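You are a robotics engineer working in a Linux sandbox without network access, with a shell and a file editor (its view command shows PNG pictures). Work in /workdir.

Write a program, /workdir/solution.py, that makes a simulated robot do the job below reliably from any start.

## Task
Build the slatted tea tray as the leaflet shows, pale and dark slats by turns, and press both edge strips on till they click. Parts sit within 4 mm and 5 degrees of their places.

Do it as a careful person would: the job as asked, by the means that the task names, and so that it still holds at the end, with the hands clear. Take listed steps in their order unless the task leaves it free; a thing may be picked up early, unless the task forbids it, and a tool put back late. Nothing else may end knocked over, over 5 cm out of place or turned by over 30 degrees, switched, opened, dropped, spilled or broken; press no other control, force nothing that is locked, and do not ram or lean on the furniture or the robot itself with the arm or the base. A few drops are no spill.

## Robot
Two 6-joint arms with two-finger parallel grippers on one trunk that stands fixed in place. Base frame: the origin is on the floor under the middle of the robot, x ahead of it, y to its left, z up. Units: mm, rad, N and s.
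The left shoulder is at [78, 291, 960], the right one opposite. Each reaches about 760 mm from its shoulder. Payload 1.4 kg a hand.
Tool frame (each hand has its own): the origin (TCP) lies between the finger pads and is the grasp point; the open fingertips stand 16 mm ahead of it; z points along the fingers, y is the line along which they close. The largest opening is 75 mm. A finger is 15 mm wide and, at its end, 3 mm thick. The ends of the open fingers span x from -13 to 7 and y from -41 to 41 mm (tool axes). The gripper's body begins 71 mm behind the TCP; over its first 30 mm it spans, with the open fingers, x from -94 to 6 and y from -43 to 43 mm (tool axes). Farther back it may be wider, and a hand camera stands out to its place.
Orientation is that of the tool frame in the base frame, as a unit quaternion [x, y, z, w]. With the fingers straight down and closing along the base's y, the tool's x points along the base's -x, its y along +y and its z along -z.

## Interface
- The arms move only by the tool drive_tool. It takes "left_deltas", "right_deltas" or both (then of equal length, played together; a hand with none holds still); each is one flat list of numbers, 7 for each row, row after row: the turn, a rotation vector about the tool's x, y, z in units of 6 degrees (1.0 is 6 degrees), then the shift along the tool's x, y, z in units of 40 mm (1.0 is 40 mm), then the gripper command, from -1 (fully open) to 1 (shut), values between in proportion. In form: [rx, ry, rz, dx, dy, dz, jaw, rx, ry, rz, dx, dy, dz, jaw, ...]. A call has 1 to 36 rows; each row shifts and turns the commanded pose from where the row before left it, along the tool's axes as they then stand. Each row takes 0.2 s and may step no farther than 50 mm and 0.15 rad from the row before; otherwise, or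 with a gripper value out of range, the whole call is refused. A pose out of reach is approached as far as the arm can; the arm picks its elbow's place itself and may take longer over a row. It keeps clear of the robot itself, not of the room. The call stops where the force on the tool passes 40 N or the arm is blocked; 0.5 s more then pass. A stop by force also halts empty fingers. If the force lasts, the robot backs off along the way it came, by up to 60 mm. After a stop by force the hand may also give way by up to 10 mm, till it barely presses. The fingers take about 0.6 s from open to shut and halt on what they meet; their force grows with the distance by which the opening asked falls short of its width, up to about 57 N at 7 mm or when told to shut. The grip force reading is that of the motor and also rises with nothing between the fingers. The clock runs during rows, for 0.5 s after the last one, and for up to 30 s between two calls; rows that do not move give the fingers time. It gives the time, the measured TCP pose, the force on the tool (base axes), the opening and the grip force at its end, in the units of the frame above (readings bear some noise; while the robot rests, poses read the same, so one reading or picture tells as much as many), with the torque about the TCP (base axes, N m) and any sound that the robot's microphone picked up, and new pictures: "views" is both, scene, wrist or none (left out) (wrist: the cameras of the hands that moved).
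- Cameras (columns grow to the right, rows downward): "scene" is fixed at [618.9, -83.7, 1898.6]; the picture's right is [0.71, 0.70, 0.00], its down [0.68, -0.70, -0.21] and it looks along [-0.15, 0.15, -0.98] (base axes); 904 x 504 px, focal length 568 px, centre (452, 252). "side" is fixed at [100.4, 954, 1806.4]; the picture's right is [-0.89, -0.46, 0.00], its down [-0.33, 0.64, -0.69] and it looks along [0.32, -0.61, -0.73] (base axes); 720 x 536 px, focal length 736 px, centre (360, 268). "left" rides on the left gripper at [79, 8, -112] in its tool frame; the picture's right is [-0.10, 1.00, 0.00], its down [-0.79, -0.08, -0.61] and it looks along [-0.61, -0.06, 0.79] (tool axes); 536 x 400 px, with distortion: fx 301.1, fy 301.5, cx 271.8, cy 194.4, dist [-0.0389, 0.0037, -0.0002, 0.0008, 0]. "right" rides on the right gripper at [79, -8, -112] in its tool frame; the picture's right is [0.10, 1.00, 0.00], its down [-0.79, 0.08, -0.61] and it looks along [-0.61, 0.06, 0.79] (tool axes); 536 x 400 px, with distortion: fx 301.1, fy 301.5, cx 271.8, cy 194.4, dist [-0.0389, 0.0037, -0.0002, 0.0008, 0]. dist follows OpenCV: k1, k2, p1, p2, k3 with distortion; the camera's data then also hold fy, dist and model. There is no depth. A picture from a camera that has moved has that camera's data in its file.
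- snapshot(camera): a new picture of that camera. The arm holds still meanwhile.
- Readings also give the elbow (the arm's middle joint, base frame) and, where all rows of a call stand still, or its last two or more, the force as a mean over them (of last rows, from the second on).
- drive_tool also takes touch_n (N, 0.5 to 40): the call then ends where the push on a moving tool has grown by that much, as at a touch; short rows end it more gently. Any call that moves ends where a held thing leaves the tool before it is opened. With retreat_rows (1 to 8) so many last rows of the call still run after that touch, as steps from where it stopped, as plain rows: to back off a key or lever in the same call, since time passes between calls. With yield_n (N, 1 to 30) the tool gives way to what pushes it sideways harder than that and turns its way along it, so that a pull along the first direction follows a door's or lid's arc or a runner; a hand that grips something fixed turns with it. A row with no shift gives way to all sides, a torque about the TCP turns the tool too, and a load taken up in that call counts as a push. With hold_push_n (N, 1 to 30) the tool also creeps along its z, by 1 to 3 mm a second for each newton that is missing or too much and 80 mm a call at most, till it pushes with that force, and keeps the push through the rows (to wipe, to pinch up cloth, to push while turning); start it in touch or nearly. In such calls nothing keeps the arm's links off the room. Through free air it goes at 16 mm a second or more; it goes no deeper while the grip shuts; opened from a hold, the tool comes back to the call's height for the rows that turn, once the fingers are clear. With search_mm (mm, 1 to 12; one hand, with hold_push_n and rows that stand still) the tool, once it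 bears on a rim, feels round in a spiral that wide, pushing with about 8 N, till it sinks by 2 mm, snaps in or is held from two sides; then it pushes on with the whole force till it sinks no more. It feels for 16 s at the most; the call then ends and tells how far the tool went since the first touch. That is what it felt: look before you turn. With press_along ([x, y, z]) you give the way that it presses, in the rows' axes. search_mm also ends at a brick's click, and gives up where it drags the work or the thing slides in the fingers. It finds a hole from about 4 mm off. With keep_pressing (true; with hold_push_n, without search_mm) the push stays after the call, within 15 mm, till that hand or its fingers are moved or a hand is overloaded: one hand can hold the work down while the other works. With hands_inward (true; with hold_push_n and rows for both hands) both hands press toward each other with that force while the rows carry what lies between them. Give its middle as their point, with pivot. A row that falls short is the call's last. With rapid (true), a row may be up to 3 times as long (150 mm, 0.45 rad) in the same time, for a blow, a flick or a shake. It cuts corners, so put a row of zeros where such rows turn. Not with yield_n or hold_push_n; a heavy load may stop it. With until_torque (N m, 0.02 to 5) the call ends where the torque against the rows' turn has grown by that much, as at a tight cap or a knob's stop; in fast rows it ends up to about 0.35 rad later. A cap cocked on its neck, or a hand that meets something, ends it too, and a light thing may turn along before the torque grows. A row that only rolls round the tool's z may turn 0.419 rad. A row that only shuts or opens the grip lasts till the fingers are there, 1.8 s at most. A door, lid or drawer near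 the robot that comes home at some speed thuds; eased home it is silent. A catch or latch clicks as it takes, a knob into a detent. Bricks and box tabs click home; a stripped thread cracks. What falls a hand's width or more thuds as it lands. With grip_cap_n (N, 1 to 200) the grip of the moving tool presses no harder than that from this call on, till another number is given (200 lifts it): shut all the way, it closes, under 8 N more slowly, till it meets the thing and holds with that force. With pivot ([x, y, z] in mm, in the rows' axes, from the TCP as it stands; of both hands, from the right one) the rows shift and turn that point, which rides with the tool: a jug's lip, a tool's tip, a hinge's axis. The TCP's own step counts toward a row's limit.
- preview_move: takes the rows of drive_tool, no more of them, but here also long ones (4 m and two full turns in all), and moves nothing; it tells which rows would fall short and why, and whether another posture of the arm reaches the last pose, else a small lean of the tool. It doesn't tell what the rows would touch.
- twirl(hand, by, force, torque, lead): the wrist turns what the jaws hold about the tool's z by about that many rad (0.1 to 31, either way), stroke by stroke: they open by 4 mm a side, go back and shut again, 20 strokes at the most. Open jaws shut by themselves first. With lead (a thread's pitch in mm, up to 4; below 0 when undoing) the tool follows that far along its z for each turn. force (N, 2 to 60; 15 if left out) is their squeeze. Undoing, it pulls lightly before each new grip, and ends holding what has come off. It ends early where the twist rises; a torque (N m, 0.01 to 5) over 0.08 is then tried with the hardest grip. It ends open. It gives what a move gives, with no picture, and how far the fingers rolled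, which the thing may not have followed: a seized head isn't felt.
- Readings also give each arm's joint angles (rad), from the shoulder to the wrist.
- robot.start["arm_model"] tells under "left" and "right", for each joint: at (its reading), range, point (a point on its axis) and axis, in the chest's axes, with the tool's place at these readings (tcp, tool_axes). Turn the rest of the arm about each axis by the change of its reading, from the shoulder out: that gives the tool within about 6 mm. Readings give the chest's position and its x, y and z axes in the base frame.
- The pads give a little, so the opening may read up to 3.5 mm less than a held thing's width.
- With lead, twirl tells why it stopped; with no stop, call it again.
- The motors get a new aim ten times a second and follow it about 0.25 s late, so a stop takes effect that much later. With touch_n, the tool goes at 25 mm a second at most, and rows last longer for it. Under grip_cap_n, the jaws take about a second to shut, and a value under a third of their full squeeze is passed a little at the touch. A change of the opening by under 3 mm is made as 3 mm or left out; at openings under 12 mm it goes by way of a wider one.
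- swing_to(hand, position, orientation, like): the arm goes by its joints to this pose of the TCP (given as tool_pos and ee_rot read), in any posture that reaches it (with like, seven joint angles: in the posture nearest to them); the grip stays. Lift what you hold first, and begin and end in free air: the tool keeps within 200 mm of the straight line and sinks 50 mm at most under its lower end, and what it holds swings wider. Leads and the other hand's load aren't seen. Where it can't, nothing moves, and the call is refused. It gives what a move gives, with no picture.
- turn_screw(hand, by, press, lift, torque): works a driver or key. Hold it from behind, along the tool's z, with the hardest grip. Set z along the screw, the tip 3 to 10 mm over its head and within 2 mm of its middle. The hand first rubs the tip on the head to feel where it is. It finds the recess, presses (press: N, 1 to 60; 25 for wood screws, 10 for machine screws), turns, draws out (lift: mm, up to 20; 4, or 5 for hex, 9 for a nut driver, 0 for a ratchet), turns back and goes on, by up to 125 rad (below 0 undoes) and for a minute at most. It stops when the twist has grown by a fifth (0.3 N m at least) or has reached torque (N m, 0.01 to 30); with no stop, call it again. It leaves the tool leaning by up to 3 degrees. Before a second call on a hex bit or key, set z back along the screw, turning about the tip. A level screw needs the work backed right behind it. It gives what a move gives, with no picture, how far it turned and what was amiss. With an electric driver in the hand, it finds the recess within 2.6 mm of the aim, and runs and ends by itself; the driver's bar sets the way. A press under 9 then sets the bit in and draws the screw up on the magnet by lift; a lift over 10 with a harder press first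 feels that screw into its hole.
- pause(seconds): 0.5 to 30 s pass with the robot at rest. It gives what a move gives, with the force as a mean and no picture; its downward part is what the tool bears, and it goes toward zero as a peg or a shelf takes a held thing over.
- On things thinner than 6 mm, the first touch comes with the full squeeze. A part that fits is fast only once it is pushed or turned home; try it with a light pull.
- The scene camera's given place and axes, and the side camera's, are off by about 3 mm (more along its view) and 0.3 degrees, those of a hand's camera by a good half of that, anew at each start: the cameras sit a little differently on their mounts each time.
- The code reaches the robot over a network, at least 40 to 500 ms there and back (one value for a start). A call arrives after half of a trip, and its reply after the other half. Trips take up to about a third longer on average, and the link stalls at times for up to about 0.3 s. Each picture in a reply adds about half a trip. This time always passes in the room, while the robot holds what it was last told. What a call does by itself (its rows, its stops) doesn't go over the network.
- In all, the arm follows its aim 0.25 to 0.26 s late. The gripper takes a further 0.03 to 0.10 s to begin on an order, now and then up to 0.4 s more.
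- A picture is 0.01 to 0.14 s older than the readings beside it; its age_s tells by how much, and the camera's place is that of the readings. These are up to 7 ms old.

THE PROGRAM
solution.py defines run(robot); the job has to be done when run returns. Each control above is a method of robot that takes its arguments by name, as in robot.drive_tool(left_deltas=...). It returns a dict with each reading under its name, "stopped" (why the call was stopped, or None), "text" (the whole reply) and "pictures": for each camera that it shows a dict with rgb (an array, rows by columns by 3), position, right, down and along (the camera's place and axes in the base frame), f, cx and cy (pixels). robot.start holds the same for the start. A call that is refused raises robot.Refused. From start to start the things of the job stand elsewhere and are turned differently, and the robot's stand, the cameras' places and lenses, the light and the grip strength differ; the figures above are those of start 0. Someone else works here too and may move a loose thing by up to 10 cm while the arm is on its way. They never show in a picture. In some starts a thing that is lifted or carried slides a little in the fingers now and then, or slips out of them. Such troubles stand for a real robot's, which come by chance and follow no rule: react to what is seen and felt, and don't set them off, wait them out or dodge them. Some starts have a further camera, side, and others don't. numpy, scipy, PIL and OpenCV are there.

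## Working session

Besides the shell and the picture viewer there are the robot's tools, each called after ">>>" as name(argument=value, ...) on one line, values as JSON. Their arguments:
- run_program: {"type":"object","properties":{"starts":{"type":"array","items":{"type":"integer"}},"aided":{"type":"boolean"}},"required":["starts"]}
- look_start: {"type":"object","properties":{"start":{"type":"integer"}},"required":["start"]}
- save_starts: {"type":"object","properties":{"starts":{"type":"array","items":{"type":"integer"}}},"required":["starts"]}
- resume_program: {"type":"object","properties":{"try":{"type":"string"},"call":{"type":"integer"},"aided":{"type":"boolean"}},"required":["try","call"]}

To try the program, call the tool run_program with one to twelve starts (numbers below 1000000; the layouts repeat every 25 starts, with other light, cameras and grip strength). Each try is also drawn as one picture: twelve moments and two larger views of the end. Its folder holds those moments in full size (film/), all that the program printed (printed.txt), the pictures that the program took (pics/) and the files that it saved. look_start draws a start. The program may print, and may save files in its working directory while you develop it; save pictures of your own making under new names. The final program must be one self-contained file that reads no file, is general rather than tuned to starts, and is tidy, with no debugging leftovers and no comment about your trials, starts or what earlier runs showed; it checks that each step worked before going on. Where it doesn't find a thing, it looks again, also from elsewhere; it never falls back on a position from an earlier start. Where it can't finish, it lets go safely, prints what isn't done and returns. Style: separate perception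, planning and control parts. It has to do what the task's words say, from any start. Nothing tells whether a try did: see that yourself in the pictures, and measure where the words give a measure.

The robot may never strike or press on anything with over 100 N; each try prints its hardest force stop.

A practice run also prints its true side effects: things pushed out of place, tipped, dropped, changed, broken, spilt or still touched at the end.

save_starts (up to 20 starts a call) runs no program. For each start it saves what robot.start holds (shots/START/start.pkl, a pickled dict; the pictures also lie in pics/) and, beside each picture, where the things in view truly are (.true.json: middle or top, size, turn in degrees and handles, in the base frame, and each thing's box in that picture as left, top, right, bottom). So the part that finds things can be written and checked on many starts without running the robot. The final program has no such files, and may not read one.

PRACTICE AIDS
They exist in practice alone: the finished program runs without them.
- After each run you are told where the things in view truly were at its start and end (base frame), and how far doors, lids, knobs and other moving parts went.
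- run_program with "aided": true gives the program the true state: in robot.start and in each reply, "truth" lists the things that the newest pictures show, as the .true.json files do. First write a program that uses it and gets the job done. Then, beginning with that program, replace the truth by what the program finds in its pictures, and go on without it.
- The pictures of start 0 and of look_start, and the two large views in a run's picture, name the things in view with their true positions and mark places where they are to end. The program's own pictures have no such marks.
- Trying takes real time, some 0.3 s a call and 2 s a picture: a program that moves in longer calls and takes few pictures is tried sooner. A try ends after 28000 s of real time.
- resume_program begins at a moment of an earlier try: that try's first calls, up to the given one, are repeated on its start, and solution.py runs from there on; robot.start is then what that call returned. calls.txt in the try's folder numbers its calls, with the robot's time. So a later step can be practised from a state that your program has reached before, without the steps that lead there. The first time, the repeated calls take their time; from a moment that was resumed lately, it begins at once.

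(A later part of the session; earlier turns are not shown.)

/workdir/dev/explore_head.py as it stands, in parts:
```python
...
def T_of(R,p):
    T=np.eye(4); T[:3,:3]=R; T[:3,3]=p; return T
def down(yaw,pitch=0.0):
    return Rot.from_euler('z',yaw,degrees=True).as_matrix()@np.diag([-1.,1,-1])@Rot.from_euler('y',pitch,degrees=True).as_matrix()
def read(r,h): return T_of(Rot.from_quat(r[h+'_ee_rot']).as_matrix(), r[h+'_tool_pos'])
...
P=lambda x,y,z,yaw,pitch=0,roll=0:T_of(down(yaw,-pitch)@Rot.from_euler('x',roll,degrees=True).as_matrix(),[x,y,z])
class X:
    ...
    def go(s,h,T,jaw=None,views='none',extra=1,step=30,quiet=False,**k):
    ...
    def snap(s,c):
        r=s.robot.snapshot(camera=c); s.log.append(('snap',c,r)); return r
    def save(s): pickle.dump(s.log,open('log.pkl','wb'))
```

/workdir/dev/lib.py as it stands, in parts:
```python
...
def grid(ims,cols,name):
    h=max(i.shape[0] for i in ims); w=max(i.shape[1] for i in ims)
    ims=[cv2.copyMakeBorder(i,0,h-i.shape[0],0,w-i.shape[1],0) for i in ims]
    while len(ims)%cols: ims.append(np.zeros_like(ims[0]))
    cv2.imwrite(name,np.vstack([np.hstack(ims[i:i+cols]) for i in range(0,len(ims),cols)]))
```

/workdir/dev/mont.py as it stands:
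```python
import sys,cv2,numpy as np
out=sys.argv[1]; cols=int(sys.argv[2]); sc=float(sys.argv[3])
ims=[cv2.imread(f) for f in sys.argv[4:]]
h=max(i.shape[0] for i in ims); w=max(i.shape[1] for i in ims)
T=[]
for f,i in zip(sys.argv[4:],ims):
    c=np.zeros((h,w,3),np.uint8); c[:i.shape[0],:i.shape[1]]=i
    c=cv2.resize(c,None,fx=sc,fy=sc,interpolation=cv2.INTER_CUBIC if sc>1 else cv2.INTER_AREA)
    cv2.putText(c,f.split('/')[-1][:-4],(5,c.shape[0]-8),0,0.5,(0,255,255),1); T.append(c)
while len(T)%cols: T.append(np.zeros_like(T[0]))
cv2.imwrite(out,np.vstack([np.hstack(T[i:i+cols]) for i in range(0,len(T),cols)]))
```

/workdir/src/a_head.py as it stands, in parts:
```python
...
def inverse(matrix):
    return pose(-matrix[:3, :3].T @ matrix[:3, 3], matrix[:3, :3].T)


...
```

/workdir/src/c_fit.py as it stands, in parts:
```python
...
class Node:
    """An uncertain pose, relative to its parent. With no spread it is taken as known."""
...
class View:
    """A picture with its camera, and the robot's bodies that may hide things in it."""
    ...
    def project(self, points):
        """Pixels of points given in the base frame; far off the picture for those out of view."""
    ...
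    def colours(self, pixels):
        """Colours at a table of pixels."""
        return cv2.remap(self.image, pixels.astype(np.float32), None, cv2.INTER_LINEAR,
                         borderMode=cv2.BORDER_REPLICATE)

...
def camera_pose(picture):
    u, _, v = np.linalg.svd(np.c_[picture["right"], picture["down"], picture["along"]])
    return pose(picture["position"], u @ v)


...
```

View /workdir/a.png

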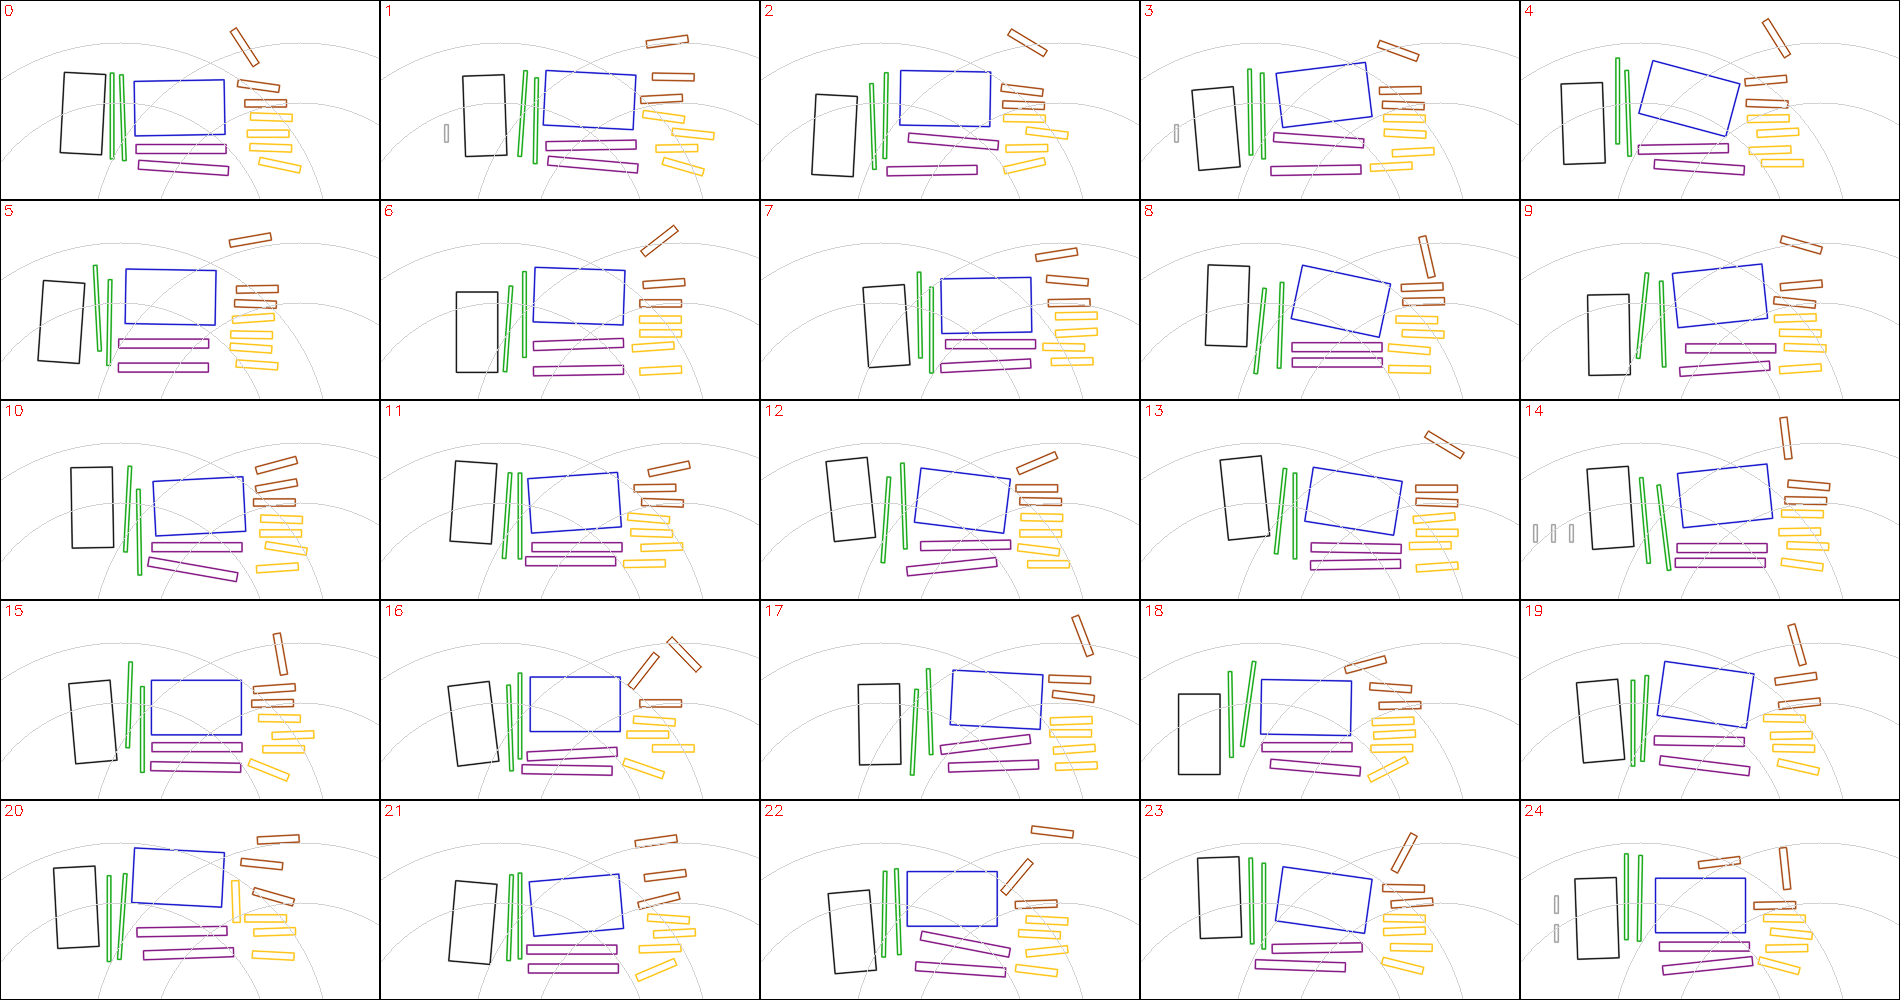

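```bash
cd /workdir; head -30 dev/explore_head.py; python3 - <<'E'
import pickle,numpy as np
np.set_printoptions(precision=3,suppress=True,linewidth=160)
d=pickle.load(open('shots/0/start.pkl','rb'))
for h in ('left','right'): print(d['arm_model'][h])
for s in range(25):
    d=pickle.load(open(f'shots/{s}/start.pkl','rb')); p=d['pictures']
    print(s,np.round(p['scene']['position']),round(p['scene']['f']),p['scene']['rgb'].shape[:2],np.round(p['side']['position']),d['chest position'],d['left_tool_pos'],d['right_tool_pos'],p['left']['rgb'].shape[:2],round(p['left']['f']))
E
```

```text
import numpy as np, pickle, time, cv2
from scipy.spatial.transform import Rotation as Rot
np.set_printoptions(precision=2, suppress=True, linewidth=200)
def T_of(R,p):
    T=np.eye(4); T[:3,:3]=R; T[:3,3]=p; return T
def down(yaw,pitch=0.0):
    return Rot.from_euler('z',yaw,degrees=True).as_matrix()@np.diag([-1.,1,-1])@Rot.from_euler('y',pitch,degrees=True).as_matrix()
def read(r,h): return T_of(Rot.from_quat(r[h+'_ee_rot']).as_matrix(), r[h+'_tool_pos'])
def rows(A,B,jaw,step=30,ang=0.12,extra=0):
    rv=Rot.from_matrix(A[:3,:3].T@B[:3,:3]).as_rotvec(); d=B[:3,3]-A[:3,3]
    n=int(max(1,np.ceil(np.linalg.norm(d)/step),np.ceil(np.linalg.norm(rv)/ang)))
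    out=[];R=A[:3,:3].copy()
    for i in range(n):
        out+=list(rv/n/np.radians(6))+list(R.T@d/n/40)+[jaw]
        R=R@Rot.from_rotvec(rv/n).as_matrix()
    out+=[0,0,0,0,0,0,jaw]*extra
    return [float(x) for x in out]
def err(A,B):
    return B[:3,3]-A[:3,3], np.degrees(Rot.from_matrix(B[:3,:3]@A[:3,:3].T).as_rotvec())
class Kin:
    def __init__(s,m,chest):
        k=[0,1,3,4,5,6]
        s.at=np.array(m['at'])[k]; s.rng=np.array(m['range'])[k]; s.pt=np.array(m['point'])[k]+chest
        s.ax=np.array(m['axis'])[k]; s.ax/=np.linalg.norm(s.ax,axis=1)[:,None]
        u,_,v=np.linalg.svd(np.array(m['tool_axes']).T)
        s.T0=T_of(u@v,np.array(m['tcp'])+chest)
    def fk(s,q,jac=False):
        T=np.eye(4); A=[];P=[]
        for i in range(6):
            A.append(T[:3,:3]@s.ax[i]); P.append(T[:3,:3]@s.pt[i]+T[:3,3])
{'at': [0.46304, 0.13404, 0.0, 1.69698, 1.30638, 1.57237, 0.46077], 'range': [[-2.58309, 3.01942], [-1.53589, 2.05949], [0.0, 0.0], [0.03491, 3.05433], [-1.53589, 1.53589], [0.03491, 3.10669], [-2.05949, 2.05949]], 'point': [[60.0, 300.0, -40.9], [77.9, 291.0, 0.0], [77.9, 291.0, 0.0], [109.5, 275.3, 261.6], [335.1, 162.6, 256.6], [370.7, 144.9, 182.7], [335.5, 162.5, 147.3]], 'axis': [[0.0, 0.0, -1.0], [0.4467, 0.8947, 0.0], [0.0, 0.0, 0.0], [0.4467, 0.8947, 0.0], [0.4467, 0.8947, 0.0], [0.8947, -0.4467, 0.0041], [-0.0043, 0.0005, 1.0]], 'slides': [False, False, False, False, False, False, False], 'tcp': [292.1, 162.5, 16.1], 'tool_axes': [[-1.0, 0.0024, -0.0043], [0.0024, 1.0, -0.0005], [0.0043, -0.0005, -1.0]]}
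{'at': [-0.49882, 0.08762, 0.0, 1.62403, 1.42227, 1.58074, -0.4948], 'range': [[-2.58309, 3.01942], [-1.53589, 2.05949], [0.0, 0.0], [0.03491, 3.05433], [-1.53589, 1.53589], [0.03491, 3.10669], [-2.05949, 2.05949]], 'point': [[60.0, -300.0, -40.9], [77.6, -309.5, 0.0], [77.6, -309.5, 0.0], [97.9, -320.6, 263.0], [318.3, -440.7, 288.0], [353.4, -459.9, 214.3], [318.8, -441.4, 178.7]], 'axis': [[0.0, 0.0, 1.0], [0.4784, 0.8781, 0.0], [0.0, 0.0, 0.0], [0.4784, 0.8781, 0.0], [0.4784, 0.8781, 0.0], [-0.8781, 0.4784, -0.0075], [0.0018, -0.0123, -0.9999]], 'slides': [False, False, False, False, False, False, False], 'tcp': [275.1, -442.9, 47.6], 'tool_axes': [[-1.0, 0.004, -0.0019], [0.004, 0.9999, -0.0123], [0.0018, -0.0123, -0.9999]]}
0 [ 619.  -84. 1899.] 568 (504, 904) [ 100.  954. 1806.] [-0.0, -0.0, 960.1] [292.3, 162.3, 976.1] [275.2, -442.8, 1007.4] (400, 536) 301
1 [ 254.   22. 1872.] 554 (504, 904) [ 226. -615. 1660.] [-0.0, 0.1, 959.9] [314.6, 109.3, 975.8] [243.2, -484.4, 974.1] (400, 536) 301
2 [ 122. -124. 2211.] 692 (504, 904) [ 342. -700. 1576.] [0.0, 0.1, 959.8] [311.8, 115.5, 975.8] [269.1, -455.8, 974.1] (400, 536) 301
3 [  98.  218. 2207.] 692 (504, 904) [ 231. -507. 1721.] [-0.1, -0.1, 959.9] [335.6, 208.7, 976.0] [272.5, -451.4, 975.1] (400, 536) 301
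4 [ 188.  -85. 1868.] 584 (504, 904) [ -45. 1065. 1653.] [-0.0, 0.2, 959.9] [295.5, 155.6, 977.1] [284.0, -431.4, 993.8] (400, 536) 301
5 [ 116.  238. 1850.] 562 (504, 904) [  23. -371. 1703.] [0.2, 0.2, 960.1] [315.5, 238.5, 975.6] [283.6, -431.6, 973.3] (400, 536) 301
6 [ 176.  -24. 1837.] 623 (504, 904) [ 391. -668. 1624.] [-0.1, -0.0, 960.3] [319.3, 95.8, 976.4] [256.9, -469.1, 975.0] (400, 536) 301
7 [ 255. -332. 1761.] 544 (504, 904) [ 876.  396. 1611.] [-0.0, 0.0, 959.9] [264.6, 67.6, 1002.9] [325.0, -222.5, 975.5] (400, 536) 301
8 [ -22.  191. 2175.] 692 (504, 904) [ 794. -628. 1631.] [0.0, -0.0, 960.1] [257.7, 93.1, 1009.2] [257.5, -471.1, 1005.7] (400, 536) 301
9 [ 296.  399. 1799.] 466 (504, 904) [ 134. 1126. 1606.] [-0.2, -0.1, 960.0] [319.1, 95.3, 976.3] [284.2, -175.4, 1007.8] (400, 536) 301
10 [ 225. -331. 1839.] 606 (504, 904) [ 540. -822. 1996.] [-0.1, -0.0, 959.9] [303.2, 138.3, 976.3] [256.5, -471.5, 974.6] (400, 536) 301
11 [ 300. -368. 1854.] 567 (504, 904) [-356.  759. 2286.] [0.2, 0.1, 960.1] [314.3, 114.7, 976.9] [256.4, -470.0, 975.3] (400, 536) 301
12 [ 266.  -28. 1929.] 518 (504, 904) [ 691. -703. 1628.] [0.0, -0.1, 960.0] [303.9, 134.9, 975.7] [254.2, -473.8, 975.1] (400, 536) 301
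13 [ 227.  -55. 1891.] 581 (504, 904) [ 465. -866. 1981.] [-0.0, 0.2, 960.1] [317.1, 101.5, 976.1] [239.4, -488.0, 1003.4] (400, 536) 301
14 [ 561.  115. 1861.] 432 (504, 904) [ -76. 1193. 2045.] [-0.0, -0.1, 960.1] [269.4, 450.0, 1014.4] [336.0, -206.9, 977.0] (400, 536) 301
15 [ 334.  151. 1837.] 492 (504, 904) [ 402.  814. 1460.] [-0.0, -0.1, 959.9] [302.7, 137.7, 975.2] [291.6, -163.6, 1016.5] (400, 536) 301
16 [ 321.   19. 1900.] 541 (504, 904) [ 184.  812. 1400.] [-0.0, 0.1, 959.9] [264.7, 70.8, 1004.5] [251.9, -474.9, 975.0] (400, 536) 301
17 [ 269.  171. 1832.] 455 (504, 904) [ 857. -500. 1676.] [0.1, -0.0, 960.3] [268.6, 42.1, 976.4] [302.7, -252.6, 976.9] (400, 536) 301
18 [ 276. -263. 1842.] 570 (504, 904) [-209. 1247. 2026.] [-0.2, 0.1, 959.9] [322.9, 227.8, 975.2] [288.5, -422.4, 975.0] (400, 536) 301
19 [ 221.  246. 1855.] 518 (504, 904) [ 659. -689. 1590.] [-0.0, 0.1, 960.1] [294.0, 160.1, 975.3] [269.5, -456.7, 975.1] (400, 536) 301
20 [ 528.  229. 1880.] 494 (504, 904) [ 291. -621. 1500.] [-0.1, -0.3, 959.8] [311.8, 120.3, 975.8] [302.7, -138.3, 1014.5] (400, 536) 301
21 [ 290.  114. 1879.] 524 (504, 904) [ 193.  763. 1471.] [0.0, -0.1, 959.8] [249.6, 109.4, 1021.8] [258.1, -466.0, 974.3] (400, 536) 301
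22 [ 268. -220. 1849.] 665 (504, 904) [ 390.  738. 1644.] [0.0, -0.2, 960.0] [253.6, 104.1, 1023.5] [292.7, -161.6, 1020.8] (400, 536) 301
23 [ 237.  -46. 1908.] 648 (504, 904) [ 278.  879. 1442.] [-0.0, -0.1, 960.0] [299.4, 145.2, 976.9] [271.2, -449.0, 1017.6] (400, 536) 301
24 [ 286.  216. 1887.] 688 (504, 904) [-493. -882. 2054.] [0.0, -0.1, 959.7] [327.5, 221.8, 975.7] [282.2, -433.4, 1000.8] (400, 536) 301
```

```bash
cd /workdir; cp dev/explore_head.py solution.py; cat >> solution.py <<'E'
def lean(x,y,z,head,l,spin):
    return T_of(down(head,-l)@Rot.from_euler('z',spin,degrees=True).as_matrix(),[x,y,z])
def run(robot):
    x=X(robot); L,R='left','right'
    x.go(L,P(300,300,980,0,0)); x.go(L,P(200,520,980,57,0)); x.go(R,P(300,-300,980,0,0)); x.go(R,P(200,-520,980,-57,0))
    r=x.snap('scene')
    def far(r):
        D=[t for t in r['truth'] if t['name']=='dark slat']
        return max(D,key=lambda t:np.hypot(t['centre'][0]-60,t['centre'][1]+300))
    def frame(r): return [t for t in r['truth'] if t['name']=='tea tray frame'][0]
    s=far(r); print(s); f=frame(r); print(f)
    c=np.array(s['centre'],float); v=c[:2]-[60,-300]; u=v/np.linalg.norm(v); hd=np.degrees(np.arctan2(u[1],u[0]))
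    def tip(p,z,l):
        T=lean(0,0,0,hd+3,l,-80); T[:3,3]=np.r_[p,z]-T[:3,:3]@[0,0,16]; return T
    x.go(R,P(450,-300,900,0,20),jaw=1)
    x.go(R,tip(c[:2]-150*u,830,45))
    p=c[:2]-3*u
    x.go(R,tip(p,785,57),views='wrist')
    for z in (765,758,752,746,740): x.go(R,tip(p,z,57),step=5,extra=2)
    print(far(x.snap('scene'))); x.snap('right'); x.snap('side')
    for d in (15,30,60,100):
        x.go(R,tip(p-d*u,740,57),step=5); print([t['centre']+[t['yaw']] for t in x.snap('scene')['truth'] if t['name']=='dark slat'])
    x.snap('right')
    x.go(R,tip(p-100*u,800,57),views='both'); print([t['centre']+[t['yaw']] for t in x.r['truth'] if t['name']=='dark slat'])
    x.go(R,P(450,-300,900,0,20)); x.go(R,P(200,-520,980,-57,0))
    f=frame(x.snap('scene')); print(f)
    fx,fy=f['centre'][:2]; yw=(f['yaw']+180)%180-180
    x.go(L,P(350,250,950,-30,10),jaw=0); x.go(L,P(fx-81,fy,850,yw,20),views='both'); f=frame(x.r); print(f); fx,fy=f['centre'][:2]
    x.go(L,P(fx-81,fy,850,yw,20)); x.go(L,P(fx-81,fy,785,yw,20),step=10,views='wrist')
    x.go(L,P(fx-81,fy,785,yw,20),jaw=1,extra=4)
    for d in (20,40,60,80,100,120):
        x.go(L,P(fx-81-d,fy,785,yw,20),step=6); print(frame(x.snap('scene')))
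    x.snap('left')
    x.go(L,read(x.r,L),step=6); x.go(L,x.cmd[L],jaw=0,extra=3)
    T=x.cmd[L].copy(); T[2,3]=870; x.go(L,T,views='both'); print(frame(x.r))
    x.save()
E
```

```text
(no output)
```

>>> run_program(starts=[5,22], aided=true)

```text
start 5: the program ran to its end; ended at 77 s after 50 calls; force stops 0; side effects: none; picture: runs/006_start5/film.png
truly, at the start (base frame, mm): tea tray frame middle [578.0, 133.0, 775.0], turned -91.0 degrees; drip pan middle [495.0, 497.0, 751.0], turned -4.0 degrees; notched bearer middle [541.0, 377.0, 750.0], turned 3.0 degrees; notched bearer middle [493.0, 337.0, 750.0], turned -1.0 degrees; pale slat middle [352.0, -155.0, 746.0], turned -94.0 degrees; dark slat middle [555.0, -150.0, 746.0], turned -92.0 degrees; pale slat middle [408.0, -135.0, 746.0], turned -94.0 degrees; dark slat middle [604.0, -156.0, 746.0], turned -89.0 degrees; pale slat middle [452.0, -137.0, 746.0], turned -91.0 degrees; dark slat middle [768.0, -133.0, 746.0], turned 100.0 degrees; pale slat middle [507.0, -143.0, 746.0], turned -86.0 degrees; edge strip middle [343.0, 157.0, 746.0], turned -90.0 degrees; edge strip middle [423.0, 156.0, 746.0], turned -90.0 degrees
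truly, at the end (base frame, mm): tea tray frame middle [488.0, 134.0, 775.0], turned -89.0 degrees; drip pan middle [495.0, 497.0, 751.0], turned -4.0 degrees; notched bearer middle [541.0, 377.0, 750.0], turned 3.0 degrees; notched bearer middle [493.0, 337.0, 750.0], turned -1.0 degrees; pale slat middle [352.0, -155.0, 746.0], turned -94.0 degrees; dark slat middle [555.0, -150.0, 746.0], turned -92.0 degrees; pale slat middle [408.0, -135.0, 746.0], turned -94.0 degrees; dark slat middle [604.0, -156.0, 746.0], turned -89.0 degrees; pale slat middle [452.0, -137.0, 746.0], turned -91.0 degrees; dark slat middle [766.0, -134.0, 746.0], turned 100.0 degrees; pale slat middle [507.0, -143.0, 746.0], turned -86.0 degrees; edge strip middle [343.0, 157.0, 746.0], turned -90.0 degrees; edge strip middle [381.0, 155.0, 746.0], turned -89.0 degrees; leaflet middle [805.0, 241.0, 873.0], turned -91.0 degrees
7.9 0.0 None
{'name': 'tea tray frame', 'centre': [578.0, 133.0, 775.0], 'size': [300.0, 182.0, 70.0], 'yaw': -91.0, 'tilt': 0, 'foot_top_z': [740.0, 810.0]}
32 left t 54.0 cmd [497. 133. 850.] err [-0.4  3.1  0.9] [ 0.13 -0.23  0.63] F [-4.4, 0.8, -0.3] 37.9 0.2 None
33 left t 56.4 cmd [497. 133. 785.] err [2.1 1.9 3.9] [ 0.05 -0.18  0.46] F [-0.1, 0.1, 1.1] 37.9 0.2 None
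34 left t 58.4 cmd [497. 133. 785.] err [0.9 2.1 3.3] [ 0.54 -0.58 -0.87] F [-0.5, 0.7, 1.9] 20.4 59.0 None
35 left t 60.2 cmd [477. 133. 785.] err [18.4  0.4  4.3] [-0.41 -3.35 -0.3 ] F [8.1, -0.5, 1.4] 19.9 59.2 None
{'name': 'tea tray frame', 'centre': [578.0, 133.0, 775.0], 'size': [300.0, 182.0, 70.0], 'yaw': -91.0, 'tilt': 0, 'foot_top_z': [740.0, 811.0]}
37 left t 62.2 cmd [457. 133. 785.] err [25.7  0.7  4.5] [-0.59 -4.79  0.86] F [8.3, -0.3, 0.2] 19.9 59.2 None
{'name': 'tea tray frame', 'centre': [566.0, 135.0, 777.0], 'size': [300.0, 182.0, 70.0], 'yaw': -90.0, 'tilt': 2, 'foot_top_z': [740.0, 815.0]}
39 left t 64.3 cmd [437. 133. 785.] err [25.4  0.5  4.5] [-0.67 -4.31  1.27] F [8.5, 0.1, -0.2] 19.9 59.0 None
{'name': 'tea tray frame', 'centre': [546.0, 135.0, 777.0], 'size': [300.0, 182.0, 70.0], 'yaw': -89.0, 'tilt': 1, 'foot_top_z': [740.0, 814.0]}
41 left t 66.4 cmd [417. 133. 785.] err [25.4  0.1  4.8] [-0.91 -4.39  1.28] F [7.9, -0.4, 0.0] 19.9 59.2 None
{'name': 'tea tray frame', 'centre': [526.0, 135.0, 777.0], 'size': [300.0, 182.0, 70.0], 'yaw': -89.0, 'tilt': 1, 'foot_top_z': [740.0, 814.0]}
43 left t 68.4 cmd [397. 133. 785.] err [25.6 -0.9  4.7] [-1.   -4.43  1.53] F [8.3, -0.6, 0.1] 19.9 58.9 None
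{'name': 'tea tray frame', 'centre': [507.0, 135.0, 777.0], 'size': [300.0, 182.0, 70.0], 'yaw': -89.0, 'tilt': 1, 'foot_top_z': [740.0, 814.0]}
45 left t 70.5 cmd [377. 133. 785.] err [25.6 -2.   4.8] [-1.07 -4.36  1.44] F [7.5, -0.1, 0.3] 19.9 58.6 None
{'name': 'tea tray frame', 'centre': [487.0, 134.0, 777.0], 'size': [300.0, 182.0, 70.0], 'yaw': -89.0, 'tilt': 1, 'foot_top_z': [740.0, 814.0]}
48 left t 73.0 cmd [402.6 131.  789.8] err [2.6 1.  0. ] [-0.02 -0.12  0.27] F [0.6, 1.5, 0.1] 19.9 58.9 None
49 left t 74.7 cmd [402.6 131.  789.8] err [ 1.2  0.9 -0.8] [ 0.07 -0.18  0.37] F [2.5, -0.5, -1.2] 37.9 0.0 None
50 left t 76.3 cmd [402.6 131.  870. ] err [-3.1  1.4 -3.2] [0.23 0.62 0.22] F [-0.8, 0.6, -1.2] 37.9 0.0 None
{'name': 'tea tray frame', 'centre': [488.0, 134.0, 775.0], 'size': [300.0, 182.0, 70.0], 'yaw': -89.0, 'tilt': 0, 'foot_top_z': [740.0, 810.0]}

start 22: the program ran to its end; ended at 74 s after 50 calls; force stops 0; side effects: none; picture: runs/006_start22/film.png
truly, at the start (base frame, mm): tea tray frame middle [572.0, 61.0, 775.0], turned -90.0 degrees; drip pan middle [462.0, 394.0, 751.0], turned 5.0 degrees; notched bearer middle [521.0, 287.0, 750.0], turned -1.0 degrees; notched bearer middle [529.0, 242.0, 750.0], turned 2.0 degrees; pale slat middle [333.0, -220.0, 746.0], turned -97.0 degrees; dark slat middle [554.0, -219.0, 746.0], turned -88.0 degrees; pale slat middle [397.0, -255.0, 746.0], turned -84.0 degrees; dark slat middle [645.0, -155.0, 746.0], turned 140.0 degrees; pale slat middle [454.0, -230.0, 746.0], turned -93.0 degrees; dark slat middle [795.0, -273.0, 746.0], turned 83.0 degrees; pale slat middle [500.0, -255.0, 746.0], turned 87.0 degrees; edge strip middle [337.0, 33.0, 746.0], turned -94.0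 degrees; edge strip middle [421.0, 17.0, 746.0], turned -101.0 degrees
truly, at the end (base frame, mm): tea tray frame middle [477.0, 63.0, 775.0], turned -87.0 degrees; drip pan middle [462.0, 394.0, 751.0], turned 5.0 degrees; notched bearer middle [521.0, 287.0, 750.0], turned -1.0 degrees; notched bearer middle [529.0, 242.0, 750.0], turned 2.0 degrees; pale slat middle [333.0, -220.0, 746.0], turned -97.0 degrees; dark slat middle [554.0, -219.0, 746.0], turned -88.0 degrees; pale slat middle [397.0, -255.0, 746.0], turned -84.0 degrees; dark slat middle [645.0, -155.0, 746.0], turned 140.0 degrees; pale slat middle [454.0, -230.0, 746.0], turned -93.0 degrees; dark slat middle [792.0, -274.0, 746.0], turned 83.0 degrees; pale slat middle [500.0, -255.0, 746.0], turned 87.0 degrees; edge strip middle [332.0, 33.0, 746.0], turned -91.0 degrees; edge strip middle [373.0, 17.0, 746.0], turned -87.0 degrees; leaflet middle [820.0, 36.0, 873.0], turned -90.0 degrees
5] 38.0 0.1 None
{'name': 'tea tray frame', 'centre': [572.0, 61.0, 775.0], 'size': [300.0, 182.0, 70.0], 'yaw': -90.0, 'tilt': 0, 'foot_top_z': [740.0, 810.0]}
32 left t 52.7 cmd [491.  61. 850.] err [0.2 2.5 2.2] [ 0.29 -0.12  0.27] F [-4.9, 2.6, -0.3] 38.0 0.0 None
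33 left t 55.2 cmd [491.  61. 785.] err [2.4 0.9 3. ] [ 0.05 -0.38  0.15] F [7.6, -3.6, 0.1] 38.0 0.1 None
34 left t 57.1 cmd [491.  61. 785.] err [0.7 0.5 2.3] [-0.2   0.1  -0.35] F [-0.8, 1.2, 1.0] 20.3 56.4 None
35 left t 58.8 cmd [471.  61. 785.] err [16.8 -0.5  1.8] [-0.86 -2.95 -0.88] F [7.4, -2.0, 0.0] 20.3 56.3 None
{'name': 'tea tray frame', 'centre': [570.0, 61.0, 779.0], 'size': [300.0, 182.0, 70.0], 'yaw': -90.0, 'tilt': 3, 'foot_top_z': [739.0, 818.0]}
37 left t 60.7 cmd [451.  61. 785.] err [21.9  1.1  1.6] [-0.96 -3.74  0.74] F [7.1, -1.1, -0.3] 20.3 56.1 None
{'name': 'tea tray frame', 'centre': [555.0, 65.0, 780.0], 'size': [300.0, 182.0, 70.0], 'yaw': -88.0, 'tilt': 4, 'foot_top_z': [739.0, 821.0]}
39 left t 62.7 cmd [431.  61. 785.] err [21.9  1.2  1.5] [-0.87 -3.56  1.29] F [8.7, -0.3, 0.1] 20.0 56.6 None
{'name': 'tea tray frame', 'centre': [535.0, 66.0, 780.0], 'size': [300.0, 182.0, 70.0], 'yaw': -87.0, 'tilt': 4, 'foot_top_z': [739.0, 821.0]}
41 left t 64.6 cmd [411.  61. 785.] err [19.5  0.8  1.7] [-0.87 -3.    1.68] F [6.6, 0.1, 0.3] 20.0 55.6 None
{'name': 'tea tray frame', 'centre': [512.0, 66.0, 780.0], 'size': [300.0, 182.0, 70.0], 'yaw': -87.0, 'tilt': 3, 'foot_top_z': [739.0, 820.0]}
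43 left t 66.5 cmd [391.  61. 785.] err [21.3 -0.2  1.6] [-0.87 -3.18  1.55] F [8.5, -1.5, -0.1] 20.0 56.0 None
{'name': 'tea tray frame', 'centre': [494.0, 64.0, 780.0], 'size': [300.0, 182.0, 70.0], 'yaw': -87.0, 'tilt': 4, 'foot_top_z': [739.0, 821.0]}
45 left t 68.4 cmd [371.  61. 785.] err [22.  -0.4  1.6] [-0.87 -3.56  1.29] F [8.1, -0.5, -0.7] 20.0 55.9 None
{'name': 'tea tray frame', 'centre': [475.0, 63.0, 781.0], 'size': [300.0, 182.0, 70.0], 'yaw': -87.0, 'tilt': 4, 'foot_top_z': [739.0, 822.0]}
48 left t 70.6 cmd [393.   60.6 786.6] err [ 1.2  0.7 -0.3] [-0.   -0.13  0.19] F [1.0, -0.7, -0.3] 20.0 56.4 None
49 left t 72.2 cmd [393.   60.6 786.6] err [ 1.3  0.8 -0.3] [-0.   -0.13  0.19] F [0.3, -0.2, 0.4] 38.0 0.0 None
50 left t 73.7 cmd [393.   60.6 870. ] err [ 0.9  1.9 -3.5] [0.15 0.19 0.14] F [-0.4, -0.2, -1.1] 38.0 0.0 None
{'name': 'tea tray frame', 'centre': [477.0, 63.0, 775.0], 'size': [300.0, 182.0, 70.0], 'yaw': -87.0, 'tilt': 0, 'foot_top_z': [740.0, 810.0]}
```

```bash
cd /workdir; for s in 5 22; do sed -n 5,28p runs/006_start$s/printed.txt | cut -c1-190; done; ls runs/006_start5/pics | grep png | tr '\n' ' '; P=runs/006_start5/pics; python3 dev/mont.py m0.png 3 0.8 $(ls $P/*_right.png | tail -4) $(ls $P/*_side.png | tail -1)
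```

```text
{'name': 'dark slat', 'centre': [768.0, -133.0, 746.0], 'size': [139.0, 24.0, 12.0], 'yaw': 100.0, 'tilt': 0, 'foot_top_z': [740.0, 752.0]}
{'name': 'tea tray frame', 'centre': [578.0, 133.0, 775.0], 'size': [300.0, 182.0, 70.0], 'yaw': -91.0, 'tilt': 0, 'foot_top_z': [740.0, 810.0]}
6 right t 12.5 cmd [ 450. -300.  900.] err [-1.3 -2.9 -0.4] [ 0.44  0.19 -0.5 ] F [-7.0, 0.1, -1.0] 0.0 40.2 None
7 right t 16.4 cmd [ 611.15 -170.61  841.31] err [ 0.45 -3.19  0.49] [-0.11 -0.29 -0.56] F [-2.2, -1.2, 1.3] 0.0 40.1 None
8 right t 18.6 cmd [ 752.2  -137.45  793.71] err [ 0.2   0.45 -0.61] [-0.19  0.1   0.1 ] F [-12.2, -3.6, 1.5] 0.0 40.3 None
9 right t 20.6 cmd [ 752.2  -137.45  773.71] err [2.7  1.45 9.89] [ 0.08 -0.79  0.03] F [-3.7, -0.9, 2.9] 0.0 40.1 None
10 right t 22.1 cmd [ 752.2  -137.45  766.71] err [ 6.    2.35 16.59] [ 0.34 -1.93  0.03] F [-5.2, -0.8, 1.9] 0.0 40.4 None
11 right t 23.6 cmd [ 752.2  -137.45  760.71] err [ 8.1   3.15 21.89] [ 0.67 -2.74  0.02] F [-1.7, 0.9, 2.8] 0.0 40.0 None
12 right t 25.1 cmd [ 752.2  -137.45  754.71] err [10.5   3.95 27.29] [ 0.85 -3.56 -0.08] F [-4.2, -0.4, 3.8] 0.0 40.1 None
13 right t 26.7 cmd [ 752.2  -137.45  748.71] err [12.5   4.35 32.89] [ 1.01 -4.42 -0.09] F [-4.7, -2.1, 3.1] 0.0 40.1 None
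{'name': 'dark slat', 'centre': [768.0, -133.0, 746.0], 'size': [139.0, 24.0, 12.0], 'yaw': 100.0, 'tilt': 0, 'foot_top_z': [740.0, 752.0]}
17 right t 29.4 cmd [ 737.6  -140.89  748.71] err [16.2   4.49 33.39] [ 1.08 -5.63  0.07] F [3.0, 1.2, 1.4] 0.0 40.4 None
[[555.0, -150.0, 746.0, -92.0], [604.0, -156.0, 746.0, -89.0], [768.0, -133.0, 746.0, 100.0]]
19 right t 31.2 cmd [ 723.   -144.34  748.71] err [17.4   4.64 33.49] [ 1.21 -5.73  0.03] F [4.8, 1.9, 0.8] 0.0 40.3 None
[[555.0, -150.0, 746.0, -92.0], [604.0, -156.0, 746.0, -89.0], [766.0, -134.0, 746.0, 99.0]]
21 right t 33.7 cmd [ 693.8  -151.22  748.71] err [13.3   2.92 22.09] [ 0.54 -4.19  0.24] F [4.5, 0.6, 0.3] 0.0 39.7 None
[[555.0, -150.0, 746.0, -92.0], [604.0, -156.0, 746.0, -89.0], [766.0, -134.0, 746.0, 100.0]]
23 right t 36.6 cmd [ 654.87 -160.41  748.71] err [14.23  2.71 21.89] [ 0.9  -4.16  0.25] F [7.0, 2.0, -3.5] 0.0 40.1 None
[[555.0, -150.0, 746.0, -92.0], [604.0, -156.0, 746.0, -89.0], [766.0, -134.0, 746.0, 100.0]]
26 right t 38.6 cmd [ 654.87 -160.41  808.71] err [ 0.03 -0.29 -1.71] [-0.28 -0.02  0.13] F [-3.5, -2.3, 1.7] 0.0 40.2 None
[[555.0, -150.0, 746.0, -92.0], [604.0, -156.0, 746.0, -89.0], [766.0, -134.0, 746.0, 100.0]]
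27 right t 42.7 cmd [ 450. -300.  900.] err [-1.2  1.6 -2.3] [-0.49  0.42  0.15] F [0.1, 0.6, -0.8] 0.0 40.0 None
28 right t 46.1 cmd [ 200. -520.  980.] err [0.1 2.6 0.2] [ 0.09 -0.31 -0.13] F [-1.6, 1.5, -1.4] 0.0 40.1 None
{'name': 'tea tray frame', 'centre': [578.0, 133.0, 775.0], 'size': [300.0, 182.0, 70.0], 'yaw': -91.0, 'tilt': 0, 'foot_top_z': [740.0, 810.0]}
{'name': 'dark slat', 'centre': [795.0, -273.0, 746.0], 'size': [139.0, 24.0, 12.0], 'yaw': 83.0, 'tilt': 0, 'foot_top_z': [740.0, 752.0]}
{'name': 'tea tray frame', 'centre': [572.0, 61.0, 775.0], 'size': [300.0, 182.0, 70.0], 'yaw': -90.0, 'tilt': 0, 'foot_top_z': [740.0, 810.0]}
6 right t 13.1 cmd [ 450. -300.  900.] err [-1.7 -1.3 -0.6] [ 0.31  0.42 -0.41] F [-4.1, -1.6, -0.7] 0.0 38.7 None
7 right t 16.5 cmd [ 633.83 -279.51  841.31] err [-1.53  1.21  3.29] [-0.08 -0.3  -0.07] F [-0.2, 1.0, 1.2] 0.0 38.0 None
8 right t 18.7 cmd [ 778.64 -274.3   793.71] err [-1.64  1.7   4.79] [ 0.02 -0.17  0.01] F [-7.7, -1.0, 1.2] 0.0 37.5 None
9 right t 20.7 cmd [ 778.64 -274.3   773.71] err [-0.64  2.3   2.49] [-0.01  0.09 -0.09] F [-16.1, -1.8, 4.5] 0.0 38.1 None
10 right t 22.2 cmd [ 778.64 -274.3   766.71] err [-0.74  1.6   3.49] [ 0.06  0.01 -0.05] F [-3.0, -0.1, 2.1] 0.0 37.9 None
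11 right t 23.7 cmd [ 778.64 -274.3   760.71] err [-1.34  1.6   1.89] [0.02 0.33 0.04] F [-3.7, -0.4, 0.7] 0.0 38.0 None
12 right t 25.2 cmd [ 778.64 -274.3   754.71] err [-0.14  0.8   5.29] [-0.05 -0.1  -0.03] F [-3.9, -0.6, 1.6] 0.0 37.8 None
13 right t 26.7 cmd [ 778.64 -274.3   748.71] err [ 1.76  1.5  10.39] [ 0.02 -0.75 -0.04] F [-4.1, -0.3, 1.7] 0.0 38.2 None
{'name': 'dark slat', 'centre': [795.0, -273.0, 746.0], 'size': [139.0, 24.0, 12.0], 'yaw': 83.0, 'tilt': 0, 'foot_top_z': [740.0, 752.0]}
17 right t 28.9 cmd [ 763.65 -274.85  748.71] err [ 5.85  1.75 10.29] [ 0.08 -2.07  0.09] F [5.3, 0.6, -0.9] 0.0 38.0 None
[[554.0, -219.0, 746.0, -88.0], [645.0, -155.0, 746.0, 140.0], [792.0, -274.0, 746.0, 83.0]]
19 right t 30.9 cmd [ 748.66 -275.41  748.71] err [ 1.14  0.01 -0.91] [-0.17 -0.3   0.17] F [4.6, 1.2, -1.2] 0.0 38.5 None
[[554.0, -219.0, 746.0, -88.0], [645.0, -155.0, 746.0, 140.0], [792.0, -274.0, 746.0, 83.0]]
21 right t 33.4 cmd [ 718.68 -276.51  748.71] err [ 1.02 -0.49 -1.51] [-0.21 -0.12  0.26] F [3.5, -0.7, -1.3] 0.0 37.5 None
[[554.0, -219.0, 746.0, -88.0], [645.0, -155.0, 746.0, 140.0], [792.0, -274.0, 746.0, 83.0]]
23 right t 36.1 cmd [ 678.7  -277.97  748.71] err [ 1.1  -0.73 -1.81] [-0.13  0.17  0.32] F [3.3, 0.5, -2.1] 0.0 38.6 None
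[[554.0, -219.0, 746.0, -88.0], [645.0, -155.0, 746.0, 140.0], [792.0, -274.0, 746.0, 83.0]]
26 right t 37.9 cmd [ 678.7  -277.97  808.71] err [ 1.9  -0.23  0.49] [ 0.08 -0.55  0.2 ] F [2.8, 0.0, -0.2] 0.0 37.2 None
[[554.0, -219.0, 746.0, -88.0], [645.0, -155.0, 746.0, 140.0], [792.0, -274.0, 746.0, 83.0]]
27 right t 41.7 cmd [ 450. -300.  900.] err [1.2 2.  0.4] [-0.44 -0.04  0.5 ] F [3.3, 0.6, 1.0] 0.0 38.3 None
28 right t 45.0 cmd [ 200. -520.  980.] err [ 0.   1.7 -1.2] [-0.16 -0.3   0.28] F [-0.7, 1.6, -1.7] 0.0 38.0 None
{'name': 'tea tray frame', 'centre': [572.0, 61.0, 775.0], 'size': [300.0, 182.0, 70.0], 'yaw': -90.0, 'tilt': 0, 'foot_top_z': [740.0, 810.0]}
000_left.png 000_right.png 000_scene.png 000_side.png 006_scene.png 010_right.png 017_scene.png 018_right.png 019_side.png 021_scene.png 023_scene.png 025_scene.png 027_scene.png 028_right.png 029_right.png 029_scene.png 033_scene.png 035_left.png 035_scene.png 037_left.png 041_scene.png 043_scene.png 045_scene.png 047_scene.png 049_scene.png 051_scene.png 052_left.png 055_left.png 055_scene.png 
```

View /workdir/m0.png

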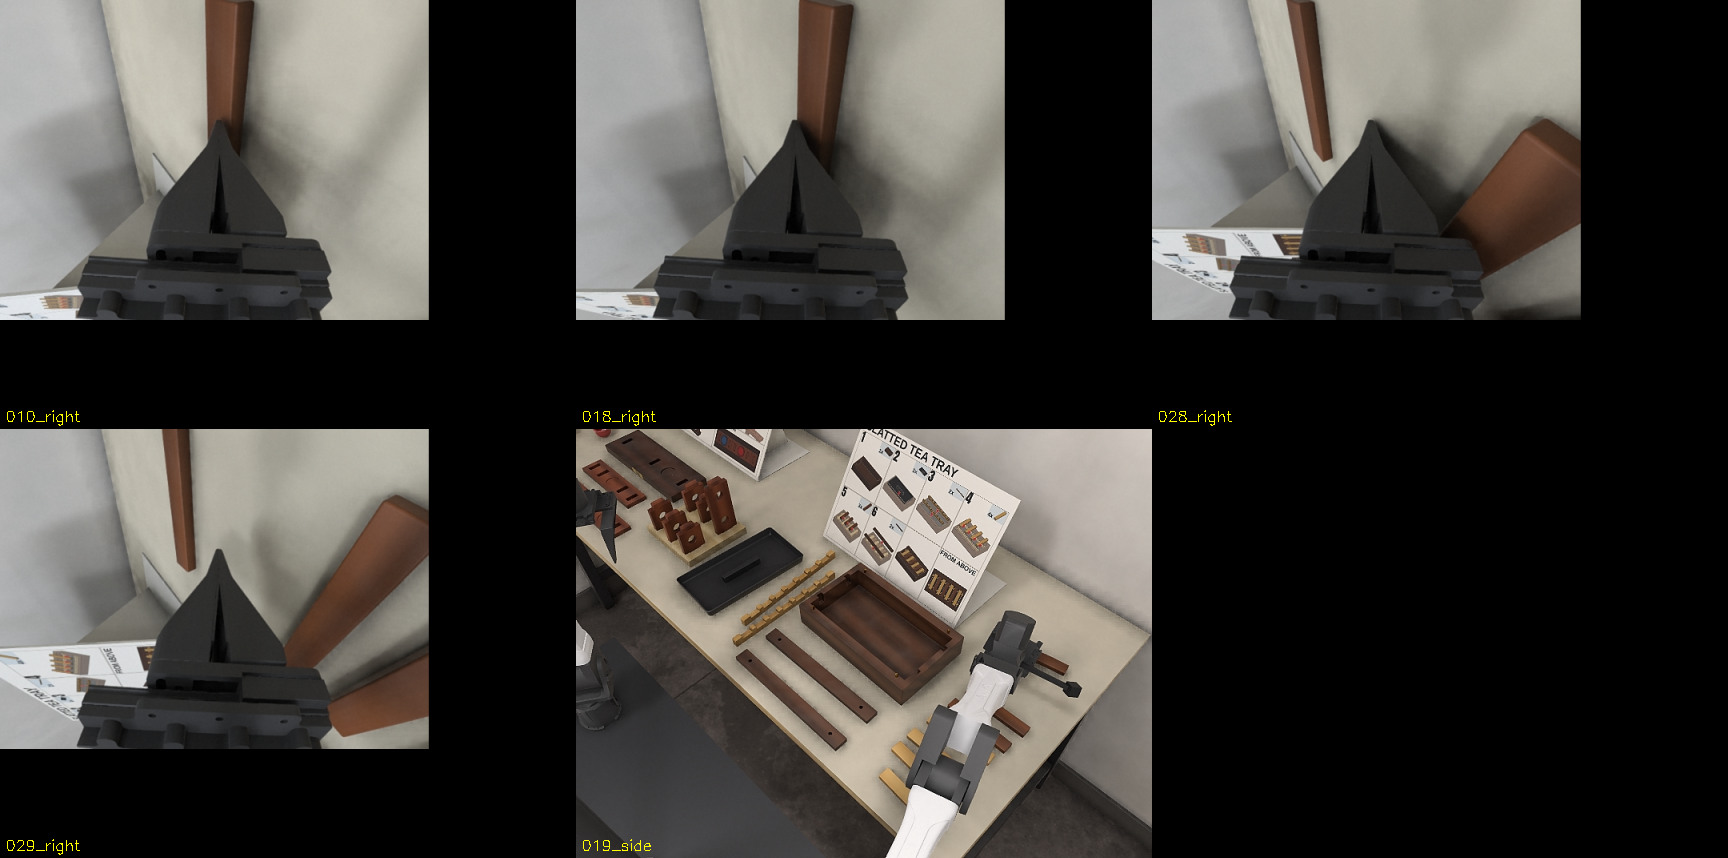

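```bash
cd /workdir; cat > dev/fing.py <<'E'
exec(open('/workdir/dev/lib.py').read())
def rect(r,h,X=6.0,S=4):
    p=r['pictures'][h]; T=read(r,h); v=View(p,Node(inverse(T)@camera_pose(p)))
    y,z=np.meshgrid(np.arange(-75,75,1/S),np.arange(30,-85,-1/S))
    return v.colours(v.project(np.stack([np.full_like(y,X),y,z],-1))),inverse(T)@camera_pose(p)
A={'left':[],'right':[]}
for s in range(25):
    d=pickle.load(open(f'/workdir/shots/{s}/start.pkl','rb'))
    for h in A:
        im,M=rect(d,h); A[h].append(im)
        if s<2: print(h,M,d[h+'_opening'])
ims=[]
for h in A:
    ims.append(np.mean(A[h],0)); ims.append(np.mean([(cv2.GaussianBlur(a,(0,0),2).max(2)>95)[...,None]*np.ones(3)*255 for a in A[h]],0))
L=pickle.load(open('/workdir/runs/006_start22/log.pkl','rb'))
for e in L:
    if e[2] and 'right' in e[2].get('pictures',{}) and e[2]['right_opening']<1: ims.append(rect(e[2],'right')[0])
out=[]
for im in ims[:6]:
    im=np.clip(im*1.3,0,255).astype(np.uint8)[...,::-1].copy()
    for y in range(-70,71,10): cv2.line(im,((y+75)*4,0),((y+75)*4,460),(0,255,0) if y else (0,0,255),1)
    for z in range(20,-81,-10): cv2.line(im,(0,(30-z)*4),(600,(30-z)*4),(0,255,0) if z else (0,0,255),1)
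    out.append(im)
grid(out,3,'/workdir/a.png')
E
python3 dev/fing.py
```

```text
left [[  -0.1    -0.79   -0.61   79.67]
 [   1.     -0.08   -0.06    7.04]
 [   0.     -0.61    0.79 -112.42]
 [   0.      0.      0.      1.  ]] 74.9
right [[   0.1    -0.79   -0.61   79.25]
 [   1.      0.08    0.06   -7.47]
 [   0.     -0.61    0.79 -112.88]
 [   0.      0.      0.      1.  ]] 74.9
left [[  -0.1    -0.79   -0.61   79.46]
 [   1.     -0.08   -0.06    8.51]
 [  -0.     -0.61    0.79 -112.8 ]
 [   0.      0.      0.      1.  ]] 75.0
right [[   0.1    -0.79   -0.61   78.69]
 [   1.      0.08    0.06   -7.77]
 [  -0.     -0.61    0.79 -112.99]
 [   0.      0.      0.      1.  ]] 75.0Traceback (most recent call last):
  File "/workdir/dev/fing.py", line 17, in <module>
    if e[2] and 'right' in e[2].get('pictures',{}) and e[2]['right_opening']<1: ims.append(rect(e[2],'right')[0])
                                                       ~~~~^^^^^^^^^^^^^^^^^
KeyError: 'right_opening'
```

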